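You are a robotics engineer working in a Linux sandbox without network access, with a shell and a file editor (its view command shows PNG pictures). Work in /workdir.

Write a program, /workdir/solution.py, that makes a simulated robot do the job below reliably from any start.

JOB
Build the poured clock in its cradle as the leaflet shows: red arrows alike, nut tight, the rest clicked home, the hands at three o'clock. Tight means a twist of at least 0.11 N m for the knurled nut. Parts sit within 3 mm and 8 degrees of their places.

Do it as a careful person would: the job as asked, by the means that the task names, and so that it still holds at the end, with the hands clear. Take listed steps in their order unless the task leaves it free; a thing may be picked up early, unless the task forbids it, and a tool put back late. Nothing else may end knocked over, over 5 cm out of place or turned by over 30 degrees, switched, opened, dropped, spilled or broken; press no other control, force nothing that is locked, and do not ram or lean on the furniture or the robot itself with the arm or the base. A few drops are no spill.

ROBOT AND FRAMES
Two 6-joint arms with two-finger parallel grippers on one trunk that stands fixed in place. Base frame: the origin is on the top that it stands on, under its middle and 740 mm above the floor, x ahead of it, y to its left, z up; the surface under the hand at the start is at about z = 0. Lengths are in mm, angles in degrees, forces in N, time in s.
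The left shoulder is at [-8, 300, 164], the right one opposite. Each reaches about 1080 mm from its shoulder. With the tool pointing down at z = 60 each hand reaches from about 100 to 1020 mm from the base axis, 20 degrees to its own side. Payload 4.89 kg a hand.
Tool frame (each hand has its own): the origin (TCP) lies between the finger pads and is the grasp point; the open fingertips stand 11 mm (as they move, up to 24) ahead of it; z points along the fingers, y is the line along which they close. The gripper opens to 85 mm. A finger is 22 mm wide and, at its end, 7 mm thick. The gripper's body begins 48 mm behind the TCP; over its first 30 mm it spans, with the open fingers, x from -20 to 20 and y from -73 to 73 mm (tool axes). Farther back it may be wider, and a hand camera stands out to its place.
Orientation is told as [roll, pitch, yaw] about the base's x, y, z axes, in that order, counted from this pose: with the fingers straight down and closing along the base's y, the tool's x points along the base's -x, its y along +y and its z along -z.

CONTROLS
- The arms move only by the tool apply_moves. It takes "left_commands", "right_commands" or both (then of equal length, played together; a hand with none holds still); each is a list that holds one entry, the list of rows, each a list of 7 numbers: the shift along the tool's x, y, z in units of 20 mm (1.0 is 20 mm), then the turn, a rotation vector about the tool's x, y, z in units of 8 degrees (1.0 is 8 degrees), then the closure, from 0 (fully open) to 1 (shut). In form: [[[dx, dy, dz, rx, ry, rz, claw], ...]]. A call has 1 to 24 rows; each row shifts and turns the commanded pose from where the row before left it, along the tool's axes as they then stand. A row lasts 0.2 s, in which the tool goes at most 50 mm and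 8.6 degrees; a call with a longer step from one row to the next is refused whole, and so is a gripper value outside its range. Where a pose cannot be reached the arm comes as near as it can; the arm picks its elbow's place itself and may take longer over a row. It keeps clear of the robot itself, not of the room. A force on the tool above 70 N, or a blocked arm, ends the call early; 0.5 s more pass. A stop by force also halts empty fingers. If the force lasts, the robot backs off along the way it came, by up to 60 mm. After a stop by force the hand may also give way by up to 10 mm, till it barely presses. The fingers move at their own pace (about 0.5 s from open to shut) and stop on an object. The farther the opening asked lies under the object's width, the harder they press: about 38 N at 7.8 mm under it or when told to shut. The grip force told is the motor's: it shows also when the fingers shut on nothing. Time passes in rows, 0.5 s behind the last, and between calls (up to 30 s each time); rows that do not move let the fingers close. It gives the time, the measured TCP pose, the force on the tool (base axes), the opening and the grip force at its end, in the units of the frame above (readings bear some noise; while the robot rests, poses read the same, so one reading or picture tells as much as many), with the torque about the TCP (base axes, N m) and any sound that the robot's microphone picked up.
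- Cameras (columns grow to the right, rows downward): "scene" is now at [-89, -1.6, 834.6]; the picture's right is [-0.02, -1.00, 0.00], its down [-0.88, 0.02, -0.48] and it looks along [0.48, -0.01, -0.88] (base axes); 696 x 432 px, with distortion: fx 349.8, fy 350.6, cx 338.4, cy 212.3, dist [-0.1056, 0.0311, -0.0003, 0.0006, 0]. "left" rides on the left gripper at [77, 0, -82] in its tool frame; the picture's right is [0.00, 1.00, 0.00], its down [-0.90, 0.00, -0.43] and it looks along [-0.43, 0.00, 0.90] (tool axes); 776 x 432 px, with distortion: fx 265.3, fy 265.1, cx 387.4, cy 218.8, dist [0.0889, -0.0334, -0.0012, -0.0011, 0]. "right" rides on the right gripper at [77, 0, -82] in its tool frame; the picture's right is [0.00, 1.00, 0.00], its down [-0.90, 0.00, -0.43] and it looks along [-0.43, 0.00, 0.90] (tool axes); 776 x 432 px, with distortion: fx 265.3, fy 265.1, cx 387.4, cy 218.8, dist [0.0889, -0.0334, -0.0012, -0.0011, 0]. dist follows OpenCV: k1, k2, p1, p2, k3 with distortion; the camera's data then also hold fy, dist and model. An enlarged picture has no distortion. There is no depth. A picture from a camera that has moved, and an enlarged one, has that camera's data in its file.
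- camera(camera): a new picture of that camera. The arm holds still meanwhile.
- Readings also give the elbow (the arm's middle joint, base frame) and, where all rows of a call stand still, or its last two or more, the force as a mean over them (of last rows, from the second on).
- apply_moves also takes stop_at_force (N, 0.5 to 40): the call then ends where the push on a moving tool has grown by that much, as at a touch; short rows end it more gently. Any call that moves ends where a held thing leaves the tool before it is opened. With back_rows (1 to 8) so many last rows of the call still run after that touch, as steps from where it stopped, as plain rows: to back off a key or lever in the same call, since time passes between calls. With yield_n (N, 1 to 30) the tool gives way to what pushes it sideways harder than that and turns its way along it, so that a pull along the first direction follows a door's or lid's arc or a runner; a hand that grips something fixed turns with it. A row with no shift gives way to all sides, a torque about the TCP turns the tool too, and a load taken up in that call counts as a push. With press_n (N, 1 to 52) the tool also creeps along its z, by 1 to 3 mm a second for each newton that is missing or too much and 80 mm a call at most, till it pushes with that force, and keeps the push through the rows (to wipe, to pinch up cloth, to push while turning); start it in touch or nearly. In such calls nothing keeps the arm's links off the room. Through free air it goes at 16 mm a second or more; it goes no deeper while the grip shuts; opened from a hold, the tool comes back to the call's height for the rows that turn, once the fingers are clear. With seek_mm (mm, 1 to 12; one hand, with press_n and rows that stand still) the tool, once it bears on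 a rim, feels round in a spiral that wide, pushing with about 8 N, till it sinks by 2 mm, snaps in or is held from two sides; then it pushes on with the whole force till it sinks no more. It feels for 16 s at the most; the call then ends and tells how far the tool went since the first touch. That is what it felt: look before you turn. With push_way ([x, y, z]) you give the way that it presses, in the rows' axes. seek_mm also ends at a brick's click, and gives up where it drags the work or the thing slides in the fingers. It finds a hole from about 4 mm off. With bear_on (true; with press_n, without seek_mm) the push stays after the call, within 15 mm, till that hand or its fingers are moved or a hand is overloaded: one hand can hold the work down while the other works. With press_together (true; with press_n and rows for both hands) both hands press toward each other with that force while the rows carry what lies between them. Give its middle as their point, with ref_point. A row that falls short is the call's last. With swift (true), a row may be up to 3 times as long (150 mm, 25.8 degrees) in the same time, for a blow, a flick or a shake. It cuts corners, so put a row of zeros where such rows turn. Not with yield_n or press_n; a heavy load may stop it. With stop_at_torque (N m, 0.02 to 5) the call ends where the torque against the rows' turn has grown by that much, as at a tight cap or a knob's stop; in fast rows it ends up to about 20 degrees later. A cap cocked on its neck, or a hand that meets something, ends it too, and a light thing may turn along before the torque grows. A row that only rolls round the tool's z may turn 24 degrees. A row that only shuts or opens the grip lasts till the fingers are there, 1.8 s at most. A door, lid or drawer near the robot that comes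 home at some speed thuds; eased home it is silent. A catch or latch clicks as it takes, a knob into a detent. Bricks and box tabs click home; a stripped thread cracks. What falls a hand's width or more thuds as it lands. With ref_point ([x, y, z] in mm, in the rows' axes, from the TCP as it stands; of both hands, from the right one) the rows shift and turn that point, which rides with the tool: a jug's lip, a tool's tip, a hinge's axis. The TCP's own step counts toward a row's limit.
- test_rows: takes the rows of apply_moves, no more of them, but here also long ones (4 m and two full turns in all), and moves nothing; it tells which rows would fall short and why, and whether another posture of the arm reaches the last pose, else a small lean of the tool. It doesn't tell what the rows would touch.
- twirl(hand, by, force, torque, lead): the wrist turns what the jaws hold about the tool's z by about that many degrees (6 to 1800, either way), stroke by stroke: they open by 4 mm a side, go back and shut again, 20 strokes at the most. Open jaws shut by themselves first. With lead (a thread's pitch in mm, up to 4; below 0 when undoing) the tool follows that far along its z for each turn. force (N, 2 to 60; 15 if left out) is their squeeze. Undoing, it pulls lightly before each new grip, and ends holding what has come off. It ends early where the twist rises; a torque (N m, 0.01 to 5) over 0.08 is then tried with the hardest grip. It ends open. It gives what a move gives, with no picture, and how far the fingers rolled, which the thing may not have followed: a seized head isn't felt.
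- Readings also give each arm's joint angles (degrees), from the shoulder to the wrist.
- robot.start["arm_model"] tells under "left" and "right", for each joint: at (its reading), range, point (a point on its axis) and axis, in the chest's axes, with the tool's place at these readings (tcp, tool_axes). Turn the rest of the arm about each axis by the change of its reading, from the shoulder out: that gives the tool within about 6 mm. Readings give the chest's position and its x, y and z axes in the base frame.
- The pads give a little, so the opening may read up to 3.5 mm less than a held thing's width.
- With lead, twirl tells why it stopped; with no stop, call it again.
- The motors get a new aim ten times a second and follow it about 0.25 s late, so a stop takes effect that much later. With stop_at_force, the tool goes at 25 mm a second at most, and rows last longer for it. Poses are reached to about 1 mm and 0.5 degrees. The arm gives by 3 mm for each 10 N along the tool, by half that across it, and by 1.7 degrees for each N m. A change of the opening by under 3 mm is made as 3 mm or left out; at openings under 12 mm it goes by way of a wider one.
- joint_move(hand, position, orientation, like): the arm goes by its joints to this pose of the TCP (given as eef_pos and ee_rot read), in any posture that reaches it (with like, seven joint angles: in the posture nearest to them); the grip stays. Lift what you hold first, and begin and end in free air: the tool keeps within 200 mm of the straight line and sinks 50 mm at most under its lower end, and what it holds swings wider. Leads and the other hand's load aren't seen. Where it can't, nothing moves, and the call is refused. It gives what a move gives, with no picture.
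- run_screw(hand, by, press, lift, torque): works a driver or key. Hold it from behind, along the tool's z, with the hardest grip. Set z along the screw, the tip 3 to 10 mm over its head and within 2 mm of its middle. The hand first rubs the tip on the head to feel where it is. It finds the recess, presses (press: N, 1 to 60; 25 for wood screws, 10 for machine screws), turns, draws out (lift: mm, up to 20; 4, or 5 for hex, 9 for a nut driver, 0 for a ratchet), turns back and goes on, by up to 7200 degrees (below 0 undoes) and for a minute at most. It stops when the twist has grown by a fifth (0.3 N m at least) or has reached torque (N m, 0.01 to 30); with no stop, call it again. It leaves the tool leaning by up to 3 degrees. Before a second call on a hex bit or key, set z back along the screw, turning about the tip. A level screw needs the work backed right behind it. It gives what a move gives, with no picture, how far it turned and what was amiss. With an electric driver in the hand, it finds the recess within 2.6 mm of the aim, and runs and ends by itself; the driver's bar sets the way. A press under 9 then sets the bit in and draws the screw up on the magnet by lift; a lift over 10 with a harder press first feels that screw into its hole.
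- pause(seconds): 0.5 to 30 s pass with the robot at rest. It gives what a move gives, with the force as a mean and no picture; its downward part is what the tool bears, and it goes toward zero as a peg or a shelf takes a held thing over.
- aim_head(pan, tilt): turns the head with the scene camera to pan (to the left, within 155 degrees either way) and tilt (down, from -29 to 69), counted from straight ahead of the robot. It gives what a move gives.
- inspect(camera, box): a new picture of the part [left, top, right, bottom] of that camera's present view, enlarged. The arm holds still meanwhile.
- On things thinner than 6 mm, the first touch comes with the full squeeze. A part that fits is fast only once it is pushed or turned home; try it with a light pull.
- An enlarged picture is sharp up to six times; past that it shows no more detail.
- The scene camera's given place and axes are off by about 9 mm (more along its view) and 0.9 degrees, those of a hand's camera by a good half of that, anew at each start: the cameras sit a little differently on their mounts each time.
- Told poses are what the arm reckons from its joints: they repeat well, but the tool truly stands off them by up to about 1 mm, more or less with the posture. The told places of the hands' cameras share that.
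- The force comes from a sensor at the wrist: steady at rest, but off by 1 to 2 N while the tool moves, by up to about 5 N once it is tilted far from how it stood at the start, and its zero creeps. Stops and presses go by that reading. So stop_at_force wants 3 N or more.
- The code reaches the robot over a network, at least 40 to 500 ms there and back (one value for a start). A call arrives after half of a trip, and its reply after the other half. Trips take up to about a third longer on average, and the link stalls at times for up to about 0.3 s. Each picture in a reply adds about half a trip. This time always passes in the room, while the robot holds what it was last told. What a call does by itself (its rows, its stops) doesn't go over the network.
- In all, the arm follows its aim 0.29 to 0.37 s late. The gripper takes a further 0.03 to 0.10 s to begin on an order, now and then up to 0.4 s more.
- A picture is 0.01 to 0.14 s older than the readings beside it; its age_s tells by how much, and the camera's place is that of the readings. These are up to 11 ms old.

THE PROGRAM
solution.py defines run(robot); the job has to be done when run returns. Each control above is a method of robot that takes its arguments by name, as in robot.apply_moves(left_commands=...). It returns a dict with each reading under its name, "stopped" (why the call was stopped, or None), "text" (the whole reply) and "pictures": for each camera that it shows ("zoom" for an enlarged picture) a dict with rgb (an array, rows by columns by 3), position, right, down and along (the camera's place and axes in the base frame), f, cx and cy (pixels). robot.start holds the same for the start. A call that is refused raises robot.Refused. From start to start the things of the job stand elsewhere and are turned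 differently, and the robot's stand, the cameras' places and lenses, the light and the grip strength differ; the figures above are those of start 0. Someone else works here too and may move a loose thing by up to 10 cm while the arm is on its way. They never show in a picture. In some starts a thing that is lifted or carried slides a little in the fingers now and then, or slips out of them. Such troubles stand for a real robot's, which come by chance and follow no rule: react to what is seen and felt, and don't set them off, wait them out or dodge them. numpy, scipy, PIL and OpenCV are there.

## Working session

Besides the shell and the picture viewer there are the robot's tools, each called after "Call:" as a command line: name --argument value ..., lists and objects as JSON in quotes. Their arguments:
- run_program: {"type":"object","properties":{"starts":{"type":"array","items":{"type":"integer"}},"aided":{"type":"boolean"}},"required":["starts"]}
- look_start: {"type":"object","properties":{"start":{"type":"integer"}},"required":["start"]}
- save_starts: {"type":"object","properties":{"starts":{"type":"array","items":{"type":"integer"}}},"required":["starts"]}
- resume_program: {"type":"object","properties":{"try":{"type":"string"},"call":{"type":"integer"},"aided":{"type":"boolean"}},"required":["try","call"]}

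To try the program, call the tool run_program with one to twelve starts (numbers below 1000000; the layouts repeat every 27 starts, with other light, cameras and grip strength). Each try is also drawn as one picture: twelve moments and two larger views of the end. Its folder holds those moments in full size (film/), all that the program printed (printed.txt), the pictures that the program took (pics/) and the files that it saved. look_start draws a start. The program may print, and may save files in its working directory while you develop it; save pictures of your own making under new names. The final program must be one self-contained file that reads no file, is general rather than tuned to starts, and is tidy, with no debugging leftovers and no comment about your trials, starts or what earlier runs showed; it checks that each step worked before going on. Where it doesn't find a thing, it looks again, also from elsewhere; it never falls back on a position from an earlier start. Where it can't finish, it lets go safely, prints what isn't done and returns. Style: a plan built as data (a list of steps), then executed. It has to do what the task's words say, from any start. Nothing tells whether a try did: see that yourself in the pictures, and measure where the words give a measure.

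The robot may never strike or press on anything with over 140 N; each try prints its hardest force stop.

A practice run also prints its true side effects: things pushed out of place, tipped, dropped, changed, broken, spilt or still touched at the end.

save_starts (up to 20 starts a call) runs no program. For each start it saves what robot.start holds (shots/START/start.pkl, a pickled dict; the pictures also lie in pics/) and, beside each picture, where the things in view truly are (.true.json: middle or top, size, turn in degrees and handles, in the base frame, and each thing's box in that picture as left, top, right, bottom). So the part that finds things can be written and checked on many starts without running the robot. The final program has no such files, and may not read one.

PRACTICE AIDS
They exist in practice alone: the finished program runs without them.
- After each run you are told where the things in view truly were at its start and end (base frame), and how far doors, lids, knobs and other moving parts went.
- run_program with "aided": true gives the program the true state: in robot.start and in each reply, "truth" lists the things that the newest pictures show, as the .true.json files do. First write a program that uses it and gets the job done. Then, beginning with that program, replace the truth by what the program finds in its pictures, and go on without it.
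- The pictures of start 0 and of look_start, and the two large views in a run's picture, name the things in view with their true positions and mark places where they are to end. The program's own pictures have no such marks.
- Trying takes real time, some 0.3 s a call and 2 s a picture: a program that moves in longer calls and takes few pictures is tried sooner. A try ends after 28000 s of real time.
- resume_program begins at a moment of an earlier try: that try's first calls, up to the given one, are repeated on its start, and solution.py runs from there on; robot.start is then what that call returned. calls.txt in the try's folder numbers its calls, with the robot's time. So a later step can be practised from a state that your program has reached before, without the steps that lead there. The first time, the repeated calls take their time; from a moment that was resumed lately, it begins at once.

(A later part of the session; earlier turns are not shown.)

```bash
cd /workdir; cat src/50_plan* src/55_handle*
```

```text
# ---------------------------------------------------------------- planning grips

@dataclass(eq=False)
class Hold:
    """A way for the pads to bear on a part, in the part's frame.

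    They must cover at least so much of a line that runs midway between them. They close across the part's axis
    unless a direction is given. To fit the part or pass it on, they must keep within the free heights.
    """

    width: float
    line: np.ndarray
    least: float
    free: tuple = (-np.inf, np.inf)
    closing: np.ndarray = None
    cost: float = 0.0


def round_hold(width, low, high, least, *free):
    return Hold(width, np.outer((low, high), UP), least, free)


BODY = {SMALL: round_hold(13, 0, 8, 4, 2.0, np.inf), LARGE: round_hold(18, 0, 8, 4, 2.0, np.inf),
        NUT: round_hold(19.6, 0, 8, 4, 0.8, np.inf), WASHER: round_hold(24, -3, 3, 2.2, -7.0, np.inf),
        CAP: round_hold(12, 0, 6, 3.5, 0.8, np.inf), MOVEMENT: round_hold(56, 0, 16, 6, 2.5, np.inf),
        HOUR_HAND: round_hold(16, 0, 6.5, 3.5, 0.8, np.inf), MINUTE_HAND: round_hold(16, 0, 6.5, 3.5, 0.8, np.inf)}
BY_THE_PEG = round_hold(6, -6, 0, 3.5, -np.inf, -1.4)
PITCHES = (0, 12, -12, 24, -24, 36, -36, 48, -48)


def any_holds(thing):
    """All holds by which a part can be lifted, never mind how it then sits in the fingers."""
    kind = thing.kind
    holds = [replace(BODY[kind], free=(-np.inf, np.inf))] + [BY_THE_PEG] * (kind in MARKERS)
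    if abs(thing.tilt - 90) < 15:
        across = unit(np.cross(UP, thing.pose.R[2]))
        for skew in np.radians((15, 30, 45, 60, 75, 90, 105, 120, 135, 150, 165)):
            closing, along = across * np.cos(skew) + UP * np.sin(skew), UP * np.cos(skew) - across * np.sin(skew)
            depths = kind.points @ closing
            ends = np.array([kind.points[edge].mean(0) for edge in (depths < depths.min() + 0.3, depths > depths.max() - 0.3)])
            length = np.ptp(ends @ along) + 3
            holds.append(Hold(np.ptp(depths), ends.mean(0) + np.outer((-length / 2, length / 2), along), length - 0.1,
                              closing=closing, cost=1 + 2.5 * abs(np.sin(2 * skew))))
    return holds


@dataclass
class Grip:
    """A tool pose at which to shut the fingers from a gap, and the part's pose in the tool after that."""

    pose: Pose
    held: Pose
    hold: Hold
    gap: float
    near: Pose = None
    away: Pose = None

    @property
    def slant(self):
        """Angle between the fingers and the part's axis."""
        return lean_of(-self.held.R[:, 2])

    def tool_for(self, pose):
        """The tool pose that brings the held part to a pose."""
        return holding(self.held.p, pose.p, pose.R @ self.held.R.T)


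def head_grip(kind):
    """The grip in which a hand takes a marker squarely by its head."""
    hold = BODY[kind]
    return Grip(None, Pose((tip_ahead(hold.width) + hold.free[0] + 0.5) * UP, tool_down(0).T), hold, hold.width + 11)


def grip_yaws(thing, hold):
    if hold.closing is not None:
        return bearing(thing.pose.R @ hold.closing) + vec(-90, 90)
    if thing.kind.symmetry:
        return thing.pose.yaw + np.arange(0, 360, 90 if thing.kind.symmetry == 4 else 180)
    if min(thing.tilt, 180 - thing.tilt) < 9:
        return np.arange(0, 360, 15)
    return bearing(thing.pose.R[:, 2]) + vec(0, 180)


def grips_with(obstacles, thing, hold, axes, play):
    """Yields the best few grips with these tool axes and so much play on either side of the part, with their costs."""
    part = axes.T @ thing.pose.R
    if hold.closing is None:
        part = Rotation.from_rotvec(np.cross(part[:, 2], unit(part[:, 2] * (1, 0, 1)))).as_matrix() @ part
    tip, centre, line = tip_ahead(hold.width), hold.line.mean(0), part @ (hold.line[1] - hold.line[0])
    places = np.array([(x, 0, tip - depth) for x in range(-14, 15) for depth in np.arange(-1, 13, 0.4)])
    spots = (places[:, None, None] + np.linspace(-0.5, 0.5, 17)[:, None, None] * line
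             + np.outer((-2.6, 2.6, -3.8, 3.8, -5, 5), unit(np.cross(line, vec(0, 1, 0)))))
    on_pad = (np.abs(spots[..., 0]) <= PAD / 2) & (spots[..., 2] <= tip)
    corners = np.array([(x, 0, z) for x in (-PAD / 2, PAD / 2) for z in (tip, tip - 30)])
    heights = (corners - places[:, None]) @ part[:, 2] + centre[2]
    good = ((on_pad[..., :2].all(-1).mean(1) * norm(line) >= hold.least)
            & (heights.min(1) >= hold.free[0]) & (heights.max(1) <= hold.free[1]))
    places, cover, gap = places[good], on_pad[good].mean((1, 2)), hold.width + 2 * play
    origins = thing.pose.to_base(centre) - places @ axes.T
    points = finger_skin(round(gap), round(hold.width)) @ axes.T
    for sample in (points[::47], points[::7], points):
        clear = clearances(obstacles, sample + UP, origins, 1.5) > 1.45 if len(places) else []
        places, cover, origins = places[clear], cover[clear], origins[clear]
    if not len(places):
        return
    cost = 10 * (1 - cover) + 0.05 * np.abs(places[:, 0]) + 1.2 * (3.4 - clearances(obstacles, points[::2], origins + 3 * UP, 3.4))
    for low, high in ((-14, -5), (-4, 4), (5, 14)):
        choice = np.flatnonzero((places[:, 0] >= low) & (places[:, 0] <= high))
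        if len(choice):
            i = choice[cost[choice].argmin()]
            yield cost[i], Grip(Pose(origins[i], axes), Pose(places[i] - part @ centre, part), hold, gap)


class Agenda:
    """A search that does the cheapest piece of work first; a piece may note further work, or a result."""

    def __init__(self):
        self.queue, self.order = [], counter()

    def note(self, cost, work, *arguments):
        heapq.heappush(self.queue, (cost, next(self.order), work, arguments))

    def results(self):
        while self.queue:
            cost, _, work, arguments = heapq.heappop(self.queue)
            if work:
                work(cost, *arguments)
            else:
                yield arguments


class Planner:
    """Chooses hands, grips and places that the arms can reach and the room allows."""

    def __init__(self, rig, room):
        self.rig, self.room = rig, room
        self.failed = []

    def round(self, thing, reach):
        return [solid for solid in self.room.obstacles(thing) if solid.distance(thing.middle) < thing.kind.reach + reach]

    def eludes(self, thing):
        """Whether the fingers have missed a part more than once where it lies."""
        return sum(apart(pose.p, thing.middle) < 25 for pose in self.failed) > 1

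    def allows(self, hand, pose, gap, but=None, rise=0.0):
        """Whether a hand can be at a pose, and come down to it from higher up."""
        obstacles = self.room.obstacles(but)
        if not all(self.rig.reaches(hand, pose.shifted(height * UP), obstacles) for height in {0, rise}):
            return False
        points = pose.to_base(hand_skin(round(gap), 3))
        return swept(obstacles, points) > 0.2 and swept(obstacles, points + 3 * UP, rise * UP) > 0.8

    def with_ways(self, hand, thing, grip):
        """The grip with a pose to come in from and one to go out to, or None where there is no such way."""
        if not self.allows(hand, grip.pose, grip.gap, thing):
            return None
        obstacles, back = self.room.obstacles(thing), -grip.pose.R[:, 2]
        points = grip.pose.to_base(hand_skin(round(grip.gap), 3)) + 2 * UP

        def open_to(shift):
            return self.allows(hand, grip.pose.shifted(shift), grip.gap, thing, rise=70) and swept(obstacles, points, shift) > 0.8

        back = next(filter(open_to, (45 * back, 85 * back)), None)
        if back is None:
            return None
        load = thing.pose.to_base(thing.kind.points) + 2 * UP
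        least = min(swept(obstacles, load) - 0.3, 1.0)
        for out in [25 * UP, back] + [2 * UP + 45 * heading(angle) for angle in range(0, 360, 30)]:
            if min(swept(obstacles, load, out), swept(obstacles, load + out, 90 * UP)) > least and open_to(out):
                return replace(grip, near=grip.pose.shifted(back), away=grip.pose.shifted(out))
        return None

    def picks(self, thing, holds, drawback, pitches=PITCHES):
        """Yields hands with grips that they can make, best first; drawback gives a further cost, or None to rule one out."""
        obstacles, agenda = self.round(thing, 80), Agenda()

        def place(cost, hold, axes, play):
            rough = holding(20 * UP, thing.middle, axes)
            hands = [hand for hand, arm in self.rig.arms.items() if arm.room(rough) > 0 and arm.leeway(rough) > -15]
            for (more, grip), hand in product(grips_with(obstacles, thing, hold, axes, play) if hands else [], hands):
                tried = sum(norm(pose.p - grip.pose.p) < 8 and abs(pose.R[:, 1] @ axes[:, 1]) > 0.9 for pose in self.failed)
                agenda.note(cost + more + 1.5 * tried + apart(thing.middle, self.rig.arms[hand].base) / 400, check, hand, grip)

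        def check(cost, hand, grip):
            if (more := drawback(hand, grip)) is not None and (grip := self.with_ways(hand, thing, grip)):
                agenda.note(cost + more + 0.05 * max(20 - self.rig.arms[hand].leeway(grip.pose), 0), None, hand, grip)

        for hold in holds:
            for yaw, pitch, play in product(grip_yaws(thing, hold), pitches, (4.5, 3.0)):
                agenda.note(hold.cost + 0.08 * abs(pitch) + 0.004 * abs(wrap(yaw)) + 4.5 - play, place, hold, tool_axes(yaw, pitch), play)
        return agenda.results()

    def gains(self, thing, shifts):
        """For shifts of a part along a line over its floor, how much better it would lie there; 0 past an obstacle."""
        higher = [solid for solid in self.round(thing, 150) if solid.top > thing.foot + 3]
        gaps = clearances(higher, thing.pose.to_base(thing.kind.points), shifts)
        space = np.minimum(clearance(higher, thing.middle + shifts) - thing.kind.reach, 30)
        remote = np.linalg.norm(thing.middle + shifts - self.room.cradle.p * (1, 0, 0), axis=1)
        gain = space - 0.1 * remote - 0.05 * np.linalg.norm(shifts, axis=1)
        return (gain - gain[0]) * (np.minimum.accumulate(gaps) > min(gaps[0] - 0.3, 1.0))

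    def behind(self, thing, way):
        """Yields poses, each with a cost, in which shut fingertips stand ready to push a part along a way."""
        points, across = thing.pose.to_base(thing.kind.points), np.cross(UP, way)
        heights = {floor.top + 1 for floor in self.room.floors if thing.foot - 3 < floor.top < points[:, 2].max() - 3}
        rear = thing.middle + (((points - thing.middle) @ way).min() - 4) * way
        leans = [(0, 0), *product((15, 30), range(0, 360, 45))]
        for (lean, towards), swing in product(leans, (90, -90, 0, 180)):
            axes = turn(heading(bearing(way) + towards + 90), lean) @ tool_down(bearing(way) + swing)
            tips = finger_skin(0, 0) @ axes.T
            tips = tips[tips[:, 2] < tips[:, 2].min() + 9]
            front = (tips @ way).max() * way + (tips @ across).mean() * across + tips[:, 2].min() * UP
            for height, aside in product({*heights, thing.middle[2] - 2}, (0, 5, -5, 8.5, -8.5) if swing % 180 else (0, 4, -4)):
                cost = 0.1 * lean + 0.4 * abs(aside) + 0.3 * height
                yield cost, Pose(at_height(rear + aside * across, height) - front, axes)

    def pushes(self, thing):
        """Yields hands, poses of their shut fingertips, and shifts from there that push a part into the open; best first."""
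        nearest, obstacles = self.round(thing, 50), self.round(thing, 150)
        lengths, agenda = np.arange(0, 80, 4), Agenda()

        def stroke(cost, start, way, gains):
            points = start.to_base(hand_skin(0, 4)) + UP
            points = points[points[:, 2] < 90]
            if clearance(nearest, points).min() > 1.45:
                free = np.minimum.accumulate(clearances(obstacles, points, np.outer(lengths + 4, way), 2.0)) > 1.45
                if (gains * free).max() > 1:
                    agenda.note(cost + gains.max() - (gains * free).max(), check, start, way * (lengths[(gains * free).argmax()] + 4))

        def check(cost, start, shift):
            for hand in self.rig.by_nearness(start.p):
                if self.allows(hand, start, 0, rise=70) and self.allows(hand, start.shifted(shift), 0, thing, rise=70):
                    agenda.note(cost, None, hand, start, shift)

        for way in circle(1, 24):
            gains = self.gains(thing, np.outer(lengths, way))
            for cost, start in self.behind(thing, way) if gains.max() > 1 else ():
                agenda.note(cost - gains.max(), stroke, start, way, gains)
        return agenda.results()

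    def placings(self, hand, grip, poses, rise):
        """Yields those of some poses that a hand can bring its part to, each with the lowest tool pose over it."""
        tips = grip.held.to_local(finger_skin(round(grip.gap), round(grip.hold.width)))[:, 2].min()
        tools = [(pose, grip.tool_for(pose).shifted(max(0.6 - tips, 0) * UP)) for pose in poses]
        for pose, tool in sorted(tools, key=lambda pair: abs(lean_and_yaw(pair[1].R)[1]) - 0.3 * apart(pair[0].p, self.rig.arms[hand].base)):
            if self.allows(hand, tool, grip.gap, rise=rise):
                yield pose, tool

    def free_spots(self, kind, near):
        """Places on the bare table where a part is easy to take again, the best first."""
        room = self.room
        spots = np.array([room.cradle.to_base(vec(x, y, 0)) for x in range(-240, 121, 20) for y in range(-420, 421, 20)])
        others = [solid for solid in room.obstacles() if solid is not room.table]
        space = np.minimum(*(clearance(others, spots + z * UP) for z in (3, 65))) - kind.reach
        from_bases = np.array([[apart(spot, arm.base) for arm in self.rig.arms.values()] for spot in spots])
        from_cradle = np.linalg.norm(spots - room.cradle.p, axis=1)
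        good = (space > 20) & (spots[:, 0] > 120) & (from_cradle > CLOCK_ZONE + 40) & (from_bases.min(1) > 255)
        cost = np.linalg.norm(spots - near, axis=1) / 100 + 0.15 * np.maximum(45 - space, 0) + np.maximum(from_bases.max(1) - 680, 0) / 40
        return spots[good][np.argsort(cost[good])]

    def rests(self, hand, kind, grip):
        """Yields tool poses in which a hand can leave the part that it holds on the table, as stably as it can."""
        stable = (0, 90) if kind in MARKERS else (0, 180) if kind in (NUT, WASHER) else (0,)
        options = []
        for pitch in range(-60, 61, 6):
            axes = tool_axes(0, pitch)
            lowest = (grip.held.to_base(kind.points) @ axes[2]).min()
            drop = max(lowest - (finger_skin(round(grip.gap), round(grip.hold.width)) @ axes[2]).min() + 0.6, 0)
            askew = min(abs(lean_of(axes @ grip.held.R[:, 2]) - tilt) for tilt in stable)
            options.append((askew / 8 + abs(pitch) / 30 + drop, pitch, drop - lowest))
        spots = self.free_spots(kind, self.rig.aim[hand].p)[:40:4]
        for (_, pitch, height), spot, yaw in product(sorted(options)[:4], spots, (0, 60, -60, 120, -120, 180)):
            axes = tool_axes(yaw, pitch)
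            pose = Pose(at_height(spot - axes @ grip.held.to_base(kind.middle), height), axes)
            if self.allows(hand, pose, grip.gap, rise=70):
                yield pose


# ---------------------------------------------------------------- handling the small parts

@dataclass
class Seats:
    """The poses in which a part may be at home; it starts down lead above one and counts as in from loose above it."""

    kind: Kind
    poses: list
    lead: float
    loose: float

    @classmethod
    def round(cls, kind, points, lead, loose):
        return cls(kind, [flat_pose(point, yaw) for point in points for yaw in range(0, 360, 30)], lead, loose)


class Handler:
    """Picks parts up, passes them from hand to hand, brings them to their seats and puts them down."""

    def __init__(self, rig, scout):
        self.rig, self.scout, self.room = rig, scout, scout.room
        self.planner = Planner(rig, scout.room)
        self.loads = {}
        self.entered = None

    def fetch(self, seats):
        """Gets a part into a hand in a grip in which it can go to one of its seats; tells which hand."""
        kind = seats.kind
        for _ in range(8):
            awkward = []
            for thing in self.scout.each(lambda thing: thing.kind is kind):
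                if hand := self.take_for(thing, seats):
                    return hand
                awkward.append(thing)
            if not any(self.work_free(thing) for thing in awkward):
                self.planner.failed.clear()
                self.scout.search(kind)
        raise Trouble(f"found no {kind.name} that can be picked up")

    def take_for(self, thing, seats):
        """Takes a standing part as it stands, and a lying marker by its peg for the other hand to take its head."""
        kind, planner = thing.kind, self.planner

        def gets_home(hand, grip):
            return next(planner.placings(hand, grip, seats.poses, seats.lead), None) is not None

        def drawback(hand, grip):
            off_axis = grip.slant > 4 or abs(grip.held.p[0]) > 0.6
            return None if kind is NUT and off_axis or not gets_home(hand, grip) else 0.06 * grip.slant

        if thing.tilt < 50:
            return self.take(thing, planner.picks(thing, [BODY[kind]], drawback))
        if kind not in MARKERS or abs(thing.tilt - 90) > 12:
            return None
        givers = [hand for hand in HANDS if gets_home(OTHER[hand], head_grip(kind))]
        picks = planner.picks(thing, [BY_THE_PEG], lambda hand, grip: 0.5 * (grip.held.p[0] < 0) if hand in givers else None, [0])
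        giver = self.take(thing, picks)
        return giver and self.hand_over(giver)

    def take(self, thing, picks):
        """Makes the first of some grips that the robot has a way to; tells with which hand, or None."""
        for hand, grip in islice(picks, 0 if self.planner.eludes(thing) else 20):
            self.rig.park(OTHER[hand])
            if path := self.rig.route(hand, grip.near, [grip.pose.shifted(-5 * UP), grip.away]):
                self.rig.set_gap(hand, grip.gap)
                self.rig.follow(hand, path, rest=2)
                self.confirm(hand, thing, grip.near)
                self.grasp(hand, thing, grip)
                return hand
        return None

    def confirm(self, hand, thing, pose):
        """Makes sure from a hand's pose just short of a part that the part has stayed where it was."""
        self.rig.settle(hand, pose)
        if not self.scout.still_there(hand, thing):
            again = self.scout.examine(thing)
            if not again or again.kind is not thing.kind or norm(again.pose.p - thing.pose.p) > 2:
                raise Trouble(f"the {thing.kind.name} is no longer where it was")
            self.rig.park(OTHER[hand])
            self.rig.travel(hand, pose, rest=2)
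            self.rig.settle(hand, pose)

    def grasp(self, hand, thing, grip):
        """Goes down round a part and takes it; for a flat washer, till the fingertips touch what it lies on."""
        rig, deeper = self.rig, 2.0 * (thing.kind is WASHER and thing.tilt < 12)
        if rig.touch(hand, grip.pose.shifted(-deeper * UP), step=5) > deeper + 1.5 or not self.shut_on(hand, grip):
            self.planner.failed.append(grip.pose)
            rig.grip(hand, grip.gap)
            rig.move(hand, grip.near, step=10)
            raise Trouble(f"the fingers did not get hold of the {thing.kind.name}")
        off = rig.pose(hand).to_local(grip.pose.p) * (thing.kind is not NUT, 0, 1)
        self.room.forget(thing)
        self.loads[hand] = thing.kind, replace(grip, held=grip.held.shifted(off))
        self.planner.failed.append(grip.pose)
        rig.move(hand, grip.away, step=8)
        self.check_load(hand)
        self.planner.failed.pop()

    def shut_on(self, hand, grip):
        """Shuts the fingers; on a washer only halfway at first, lest they ride up on it. Tells whether they hold the part."""
        rig = self.rig
        if grip.hold.width == WASHER.width:
            before = rig.force(hand)
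            rig.grip(hand, grip.hold.width - 4)
            if rig.state[hand + "_finger_force"] < 8 or norm(rig.force(hand) - before) > 20:
                return False
        return self.fits(rig.grip(hand, 0), grip)

    @staticmethod
    def fits(gap, grip):
        """Whether the fingers stand as far apart as a grip should leave them."""
        return grip.hold.width - (3.6 if grip.hold.closing is None else 7.5) < gap < grip.hold.width + 2

    def check_load(self, hand):
        kind, grip = self.loads[hand]
        if not self.fits(self.rig.gap(hand), grip):
            raise Lost(f"the {kind.name} is no longer in the fingers")

    def hand_over(self, giver):
        """Holds a marker out by its peg, head slanting up, for the other hand to take; tells that hand."""
        rig, taker = self.rig, OTHER[giver]
        kind, giving = self.loads[giver]
        taking, lean = head_grip(kind), turn(heading(0), 45 * SIDE[giver])
        axis = lean @ UP
        axes = max((lean.T @ tool_down(yaw) for yaw in (90, -90)), key=lambda axes: axes @ giving.held.R[:, 2] @ axis)
        for point in self.meeting_points(giver):
            offer, take = holding(giving.held.p, point, axes), holding(taking.held.p, point, lean @ tool_down(0))
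            ready = take.shifted(35 * axis)
            if rig.arms[giver].can_take(offer) and rig.arms[taker].can_take(ready) and (path := rig.route(giver, offer)):
                rig.follow(giver, path, rest=2)
                if path := rig.route(taker, ready, [take]):
                    break
        else:
            raise Trouble("the hands have no place to meet")
        rig.set_gap(taker, taking.gap)
        rig.follow(taker, path, rest=2)
        rig.settle(giver, offer)
        rig.settle(taker, ready)
        self.check_load(giver)
        if rig.touch(taker, take, step=5) > 1.5 or not self.shut_on(taker, taking):
            rig.grip(taker, taking.gap)
            rig.move(taker, ready.shifted(30 * axis), step=15)
            raise Trouble(f"the {taker} hand did not get hold of the marker's head")
        self.loads = {taker: (kind, taking)}
        rig.grip(giver, 16)
        rig.move(giver, offer.shifted(-50 * axes[:, 2] - 8 * axis), step=20)
        self.check_load(taker)
        return taker

    def meeting_points(self, giver):
        """Points low over the table and beside the clock, from where a marker would not fall far."""
        points = [self.room.cradle.to_base(vec(-20, y, 140)) for y in (-170, 170)]
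        return sorted(points, key=lambda point: abs(point[1] - 60 * SIDE[giver])) + [vec(330, 0, 200)]

    def bring_over(self, hand, seats):
        """Brings the held part over a seat as the camera shows them both; tells the seat and the tool's height in it."""
        rig, (kind, grip) = self.rig, self.loads[hand]
        rig.park(OTHER[hand])
        for home, down in islice(self.planner.placings(hand, grip, seats.poses, seats.lead), 12):
            if path := rig.route(hand, grip.tool_for(home.shifted((seats.lead + 25) * UP)), [down]):
                break
        else:
            raise Trouble(f"the {hand} hand has no way to the {kind.name}'s seat")
        rig.follow(hand, path, rest=2)
        if kind in MARKERS:
            home = Pose(self.scout.find_socket(hand, home.p), home.R)
        over = home.shifted(seats.lead * UP)
        rig.move(hand, grip.tool_for(over), step=10, rest=2)
        rig.settle(hand, grip.tool_for(over))
        if kind in POINTERS and abs(askew := self.scout.find_blade(hand, over) or 0) > 2:
            rig.settle(hand, grip.tool_for(flat_pose(over.p, over.yaw - askew)))
        self.check_load(hand)
        return home, down.p[2]

    def insert(self, hand, seats):
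        """Lowers the held part into a seat, feeling for the hole where it meets a rim, and notes which seat."""
        rig = self.rig
        self.entered, height = self.bring_over(hand, seats)
        rig.clicked, axes = False, rig.aim[hand].R
        for seeks in range(4):
            rig.touch(hand, Pose(at_height(rig.aim[hand].p, height - 2), axes))
            if rig.clicked or rig.pose(hand).p[2] - height < seats.loose + 0.5 * seeks:
                return
            if seeks < 3:
                rig.press(hand, 9, rows=4, seek_mm=4)
        rig.withdraw(hand, (seats.lead + 10) * UP)
        self.check_load(hand)
        self.entered = None
        raise Trouble(f"the {seats.kind.name} does not go into its seat")

    def let_go(self, hand, shift=35 * UP):
        _, grip = self.loads.pop(hand)
        self.rig.grip(hand, grip.gap)
        self.rig.withdraw(hand, shift)

    def set_aside(self, thing):
        """Moves a part to an open place on the table; tells whether it could be picked up at all."""
        hand = self.take(thing, self.planner.picks(thing, any_holds(thing), lambda hand, grip: 0))
        if hand:
            self.put_down(hand)
        return bool(hand)

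    def put_down(self, hand):
        rig, (kind, grip) = self.rig, self.loads[hand]
        rig.park(OTHER[hand])
        for pose in islice(self.planner.rests(hand, kind, grip), 20):
            if path := rig.route(hand, pose.shifted(25 * UP), [pose]):
                rig.follow(hand, path, rest=1)
                self.check_load(hand)
                rig.touch(hand, pose.shifted(-1.5 * UP), step=5)
                rig.move(hand, rig.aim[hand].shifted(0.5 * UP))
                now = rig.pose(hand)
                self.room.add(Thing(kind, Pose(now.to_base(grip.held.p), now.R @ grip.held.R)))
                return self.let_go(hand, -45 * now.R[:, 2])
        raise Trouble(f"there is no place to put the {kind.name} down")

    def nudge(self, thing):
        """Pushes a part some way towards the open with shut fingertips; tells whether there was a way to."""
        rig = self.rig
        for hand, start, shift in islice(self.planner.pushes(thing), 12):
            over, way = start.shifted(45 * UP), unit(shift)
            rig.park(OTHER[hand])
            if path := rig.route(hand, over, [start, start.shifted(shift)]):
                rig.set_gap(hand, 0)
                rig.follow(hand, path, rest=2)
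                rig.settle(hand, over)
                if rig.touch(hand, start, step=5) < 2:
                    short = rig.touch(hand, start.shifted(shift), force=8, step=2.5)
                    rig.move(hand, rig.aim[hand].shifted(-3 * way))
                    self.room.forget(thing)
                    self.room.add(Thing(thing.kind, thing.pose.shifted(shift - min(short + 4, norm(shift)) * way)))
                rig.withdraw(hand, 50 * UP)
                self.planner.failed.clear()
                return True
        return False

    def work_free(self, thing):
        """Gets a part into the open, or else what is in its way; tells whether anything could be done."""
        def in_the_way(other):
            return other.kind is not STRANGER and 8 < norm(other.middle - thing.middle) < other.kind.reach + 45

        return self.set_aside(thing) or self.nudge(thing) or any(self.set_aside(other) for other in self.scout.each(in_the_way))

    def empty_hands(self):
        """Puts down whatever a hand still holds, and notes where a part was lost."""
        rig = self.rig
        for hand, (kind, grip) in list(self.loads.items()):
            try:
                if rig.gap(hand) < 2:
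                    raise Lost(f"the {kind.name} is gone")
                self.loads[hand], self.entered = (kind, replace(grip, hold=replace(grip.hold, width=rig.gap(hand)))), None
                self.put_down(hand)
            except Trouble as trouble:
                if not isinstance(trouble, Lost):
                    rig.touch(hand, Pose(at_height(rig.aim[hand].p, 20), rig.aim[hand].R))
                self.scout.leads.append(rig.pose(hand).p)
                self.loads.pop(hand, None)
                rig.grip(hand, grip.gap)
                rig.withdraw(hand, 35 * UP)
```

```bash
cd /workdir; cat src/20_parts* src/25_room* src/26_hand*; cat dev/off.py
```

```text
# ---------------------------------------------------------------- the parts

def circle(radius, count=36):
    angles = np.linspace(0, 2 * np.pi, count, endpoint=False)
    return radius * np.stack([np.cos(angles), np.sin(angles), np.zeros(count)], 1)


def lathe(*profile):
    return np.concatenate([circle(radius) + z * UP for radius, z in profile])


def slab(top, *edge):
    return np.array([(x, side * y, z) for x, y in edge for side in (-1, 1) for z in (0, top)], float)


@dataclass(eq=False)
class Kind:
    """A kind of part, upright as in the clock: convex pieces, and round edges as (radius, height, side they face)."""

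    name: str
    colour: str
    pieces: list
    rims: list
    width: float
    height: float
    tilts: tuple
    symmetry: int = 0
    count: int = 1

    @property
    def points(self):
        return np.concatenate(self.pieces)

    @property
    def middle(self):
        return (self.points.min(0) + self.points.max(0)) / 2

    @property
    def reach(self):
        return float(np.linalg.norm(self.points - self.middle, axis=1).max())


def marker(name, colour, radius, tilts, count):
    pieces = [lathe((radius, 0), (radius, 8.1), (radius - 1.4, 9.5)), lathe((3, 0), (3, -6), (2, -PEG))]
    rims = [(radius - 1.4, 9.5, 1), (radius, 0, -1), (2.5, 0.5 - PEG, -1)]
    return Kind(name, colour, pieces, rims, 2 * radius, 9.5, tilts, count=count)


def pointer(name, hole, tail, *blade):
    pieces = [lathe((8, 0), (8, 6.5)), slab(2, *blade), slab(2, (-18, tail), (0, tail))]
    return Kind(name, "white", pieces, [(8, 6.5, 1), (hole, 6.5, 1)], 16, 6.5, (0,), symmetry=1)


SMALL = marker("small marker", "silver", 6.5, (90, 0, 180, 60), 8)
LARGE = marker("large marker", "gold", 9.0, (0, 90, 180, 45), 4)
NUT = Kind("nut", "gold", [lathe((9.8, 0), (9.8, 8))], [(4.2, 8, 1), (4.2, 0, -1)], 20, 8, (0, 90))
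WASHER = Kind("washer", "silver", [lathe((12, 0), (12, 3))], [(4.2, 3, 1), (12, 3, 1)], 24, 3, (0, 22, 38))
CAP = Kind("cap", "gold", [lathe((6, 0), (6, 6), (5.5, 7.6), (4.2, 8.9), (2.2, 9.7), (0.1, 10))], [(1.8, 0, -1), (6, 0, -1)], 12, 10, (0, 90, 180))
HOUR_HAND = pointer("hour hand", 2.8, 4.0, (0, 3.3), (35, 7.5), (50, 0.6))
MINUTE_HAND = pointer("minute hand", 1.8, 3.6, (0, 3.2), (50, 5.5), (70, 0.8))
MOVEMENT = Kind("movement", "black", [slab(16, (-28, 27), (-27, 28), (27, 28), (28, 27)), lathe((3.9, 16), (3.9, 38)),
                                      lathe((2.6, 38), (2.6, 45)), lathe((1.7, 45), (1.7, 56.5))], [], 56, 16, (0,), symmetry=4)
STRANGER = Kind("other kit's cap", "gold", [lathe((8, 0), (8, 7), (7.3, 9), (5.6, 10.6), (3, 11.6), (0.1, 12))], [], 16, 12, (0,))
MARKERS, POINTERS = [SMALL, LARGE], [HOUR_HAND, MINUTE_HAND]
SMALL_KINDS = [*MARKERS, NUT, WASHER, CAP, STRANGER]
KIT = [MOVEMENT, WASHER, NUT, *MARKERS, *POINTERS, CAP]


# ---------------------------------------------------------------- the room

@dataclass(eq=False)
class Solid:
    """A prism along its frame's z: a box of these half sizes, widened all round by a radius."""

    pose: Pose
    half: np.ndarray
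    radius: float = 0.0

    @classmethod
    def box(cls, frame, *spans):
        spans = np.array(spans, float)
        return cls(Pose(frame.to_base(spans.mean(1)), frame.R), np.ptp(spans, axis=1) / 2)

    @classmethod
    def rod(cls, frame, x, y, radius, *span):
        return replace(cls.box(frame, (x, x), (y, y), span), radius=radius)

    @classmethod
    def round(cls, frame, piece):
        """The solid round a convex piece of a part."""
        low, high = piece.min(0), piece.max(0)
        if len(piece) >= len(circle(1)):
            return cls.rod(frame, 0, 0, high[0], low[2], high[2])
        return cls.box(frame, *zip(low, high))

    @property
    def top(self):
        return self.pose.p[2] + self.half[2]

    @property
    def corners(self):
        corners = np.array(list(product((-1, 1), repeat=3))) * self.half
        return self.pose.to_base((corners[:, None] + circle(self.radius, 16)).reshape(-1, 3))

    def distance(self, points):
        x, y, z = np.moveaxis(np.abs(self.pose.to_local(points)) - self.half, -1, 0)
        flat = np.hypot(np.maximum(x, 0), np.maximum(y, 0)) + np.minimum(np.maximum(x, y), 0) - self.radius
        return np.hypot(np.maximum(flat, 0), np.maximum(z, 0)) + np.minimum(np.maximum(flat, z), 0)


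def clearance(solids, points):
    """For each point, the distance to the nearest solid."""
    least = np.full(np.shape(points)[:-1], 1000.0)
    for solid in solids:
        least = np.minimum(least, solid.distance(points))
    return least


def clearances(solids, points, shifts, most=6.0):
    """For each shift of a cloud of points, its distance to the nearest solid, as far as that is under most."""
    middle = shifts.mean(0)
    spread, least = np.linalg.norm(shifts - middle, axis=1).max(), np.full(len(shifts), most)
    for solid in solids:
        close = points[solid.distance(points + middle) < spread + most]
        least = np.minimum(least, solid.distance(shifts[:, None] + close).min(1, initial=most))
    return least


def swept(solids, points, shift=0 * UP):
    """The least distance from any solid of points that are moved along a straight line."""
    return clearances(solids, points, np.linspace(0 * UP, shift, int(norm(shift) / 6) + 1)).min()


@dataclass(eq=False)
class Thing:
    """A loose part as last seen."""

    kind: Kind
    pose: Pose
    fit: float = 0.0
    sure: bool = False

    @property
    def middle(self):
        return self.pose.to_base(self.kind.middle)

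    @property
    def tilt(self):
        return lean_of(self.pose.R[:, 2])

    @property
    def foot(self):
        return float(self.pose.to_base(self.kind.points)[:, 2].min())

    @property
    def solids(self):
        return [Solid.round(self.pose, piece) for piece in self.kind.pieces]


def leaflet_at(foot, half_width):
    """The space that a leaflet takes up as it leans back from the middle of its foot."""
    return Solid.box(Pose(foot.p, foot.R @ turn(heading(90), 36)), (-4, 200), (-half_width, half_width), (0, 330))


class Room:
    """What stands on the table: floors that parts may lie on, walls that they may not, and the parts."""

    def __init__(self, rack, cradle, arms):
        rack, here = Pose(at_height(rack.p, 0), rack.R), flat_pose(np.zeros(3), 0)
        self.rack, self.cradle = rack, cradle
        self.face = None
        self.things = []
        self.table = Solid.box(here, (-2000, 2000), (-2000, 2000), (-50, 0))
        self.bars = [Solid.box(rack, (x - 14, x + 14), (y - 4, y + 4), (0, 12))
                     for x, y in ((95, 50), (95, 8), (145, 50), (145, -9.5), (95, -55))]
        self.stands = [Solid.box(rack, (-60, 60), (-80, 80), (0, RACK_TOP)), Solid.box(rack, (60, 170), (-75, 75), (0, 4)),
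                       Solid.box(rack, (-60, 0), (-175, -80), (0, 4)), Solid.rod(cradle, 0, 0, PLATE_RADIUS, 0, PLATE_TOP)]
        self.leaflet = leaflet_at(flat_pose(cradle.to_base(vec(160, 0, 0)), cradle.yaw), 330)
        self.other_leaflet = leaflet_at(flat_pose(cradle.to_base(vec(180, -900, 0)), cradle.yaw), 255)
        self.robot = [Solid.rod(here, 0, 0, 52, 0, 900)] + [Solid.rod(here, *arm.base[:2], 77, 0, 200) for arm in arms]
        self.cradle_parts = ([Solid.box(cradle, (-34, 34), span, (0, top)) for span, top in (((-34, -16), 50), ((-16, 16), NEST_FLOOR), ((16, 34), 50))]
                             + [Solid.rod(cradle, *89 * heading(angle)[:2], 5, 0, 60) for angle in range(-15, 345, 60)]
                             + [Solid.rod(cradle, -30, y, 3.5, 0, 12) for y in (-62, 62)])
        self.drying_block = []
        self.fitted = []

    @property
    def disc(self):
        return [Solid.rod(self.face, 0, 0, FACE_RADIUS, -FACE_THICKNESS, 0)] if self.face else []

    @property
    def floors(self):
        """Highest first."""
        return sorted([self.table, *self.stands, *self.bars, *self.disc], key=lambda solid: -solid.top)

    @property
    def walls(self):
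        fitted = [solid for thing in self.fitted for solid in thing.solids]
        return [*self.tall, *self.robot, *self.cradle_parts, *self.drying_block, *self.disc, *fitted]

    @property
    def tall(self):
        return [self.leaflet, self.other_leaflet]

    def shift_face(self, face):
        """Notes that the face has moved a little with the markers in it."""
        for marker in (thing for thing in self.fitted if thing.kind in MARKERS):
            marker.pose = Pose(face.to_base(self.face.to_local(marker.pose.p)), marker.pose.R)
        self.face = face

    def still_loose(self, kinds):
        """Those of some kinds of which not all parts are in the clock yet."""
        return [kind for kind in kinds if sum(thing.kind is kind for thing in self.fitted) < kind.count]

    @property
    def complete(self):
        """Whether every part of the kit has been seen or fitted."""
        return all(sum(thing.kind is kind for thing in self.things + self.fitted) >= kind.count for kind in KIT)

    def within(self, point):
        """Whether a point lies in the part of the table where the job's parts can be."""
        x, y, _ = self.cradle.to_local(point)
        return point[0] > -90 and x < 260 and -600 < y < 480

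    def forget(self, thing):
        """Takes off the list whatever is noted at a part's place."""
        self.things = [other for other in self.things if norm(other.middle - thing.middle) > 8]

    def add(self, thing):
        self.forget(thing)
        self.things.append(thing)
        return thing

    def obstacles(self, but=None):
        return self.floors + self.walls + [solid for thing in self.things if thing is not but for solid in thing.solids]

    def level(self, point):
        """The height of the highest floor under a point, or just over it."""
        return next(floor.top for floor in self.floors
                    if floor.top < point[2] + 20 and floor.distance(at_height(point, floor.top - 0.5)) <= 0)

    def hidden(self, eye, points):
        """The share of some points that walls hide from an eye."""
        sights = points[:, None] + (eye - points)[:, None] * np.linspace(0.02, 0.8, 40)[:, None]
        walls = [wall for wall in self.walls if wall.distance(points[0]) < 200]
        return float(np.mean(clearance(walls, sights).min(1) < 0.5))


def tip_ahead(gap):
    """How far the fingertips stand ahead of the TCP; they swing on links 57.5 mm long."""
    return float(np.sqrt(57.5 ** 2 - (gap / 2 - 5.7) ** 2) - 33)


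def fingers(gap):
    """Boxes round both fingers as spans along the tool's axes."""
    tip, inner = tip_ahead(gap), gap / 2
    sections = [(PAD / 2, 7, 0, 7), (PAD / 2, 12.5, 7, 30), (14, 21, 30, 38), (14, 31, 38, 57), (19.5, 14, 38, 57)]
    return [((-width, width), sorted((side * inner, side * (inner + thickness))), (tip - back, tip - front))
            for width, thickness, front, back in sections for side in (-1, 1)]


def body(gap):
    """Boxes round the rest of the gripper, its camera and the wrist."""
    links = 63 + 10 * gap / FULL_GAP
    return [((-20, 20), sorted((side * 12, side * (gap / 2 + 40))), (-48, min(tip_ahead(gap) - 57, -40))) for side in (-1, 1)] + [
        ((-20, 20), (-links, links), (-95, -48)), ((-40, 40), (-42, 42), (-160, -75)), ((-58, -35), (-25, 25), (-118, -73)),
        ((35, 100), (-23, 23), (-125, -74)), ((-50, 50), (-50, 50), (-290, -160))]


def skin(boxes, spacing):
    """Points all over the surface of boxes."""
    points = []
    for spans in boxes:
        grid = np.stack(np.meshgrid(*[np.linspace(a, b, int((b - a) / spacing) + 2) for a, b in spans]), -1)
        outer = np.ones(grid.shape[:3], bool)
        outer[1:-1, 1:-1, 1:-1] = False
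        points.append(grid[outer])
    return np.concatenate(points)


@lru_cache(maxsize=None)
def hand_skin(gap, spacing):
    """Points all over a hand, closer together on the fingers."""
    return np.concatenate([skin(fingers(gap), spacing), skin(body(gap), 3 * spacing)])


@lru_cache(maxsize=None)
def hand_outline():
    """A few points on the open hand, without the wrist."""
    return skin(fingers(FULL_GAP / 2)[:2] + body(FULL_GAP)[:-1], 30)


@lru_cache(maxsize=None)
def finger_skin(gap, width):
    """Points all over the fingers before they shut on a part, and on their tips once they have."""
    return np.concatenate([skin(fingers(gap)[2:], 4), skin(fingers(gap)[:2] + fingers(width)[:2], 2.5)])


# offline planner harness
from data import *
import time
KN={k.name:k for k in SMALL_KINDS+POINTERS+[MOVEMENT]}
class _O:
    def __setstate__(s,d): s.__dict__.update(d)
def load_cp(path):
    G=globals()
    class U(pickle.Unpickler):
        def persistent_load(s,k): return None if k=='robot' else KN[k]
        def find_class(s,m,n): return G.get(n,_O) if m=='sol' else super().find_class(m,n)
    return U(open(path,'rb')).load()
def last_cp(d): return max(glob.glob(d+'/cp_*.pkl'),key=lambda f:int(f.split('_')[-1][:-4]))
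def rebuilt(d,path=None):
    b=load_cp(path or last_cp(d))[0]
    class R: start=calls(d)[0]
    rig=Rig(R); room=Room(b.room.rack,b.room.cradle,rig.arms.values()); room.face=b.room.face; room.things=b.room.things
    rig.aim=dict(rig.parked)
    return rig,room,Planner(rig,room),b
```

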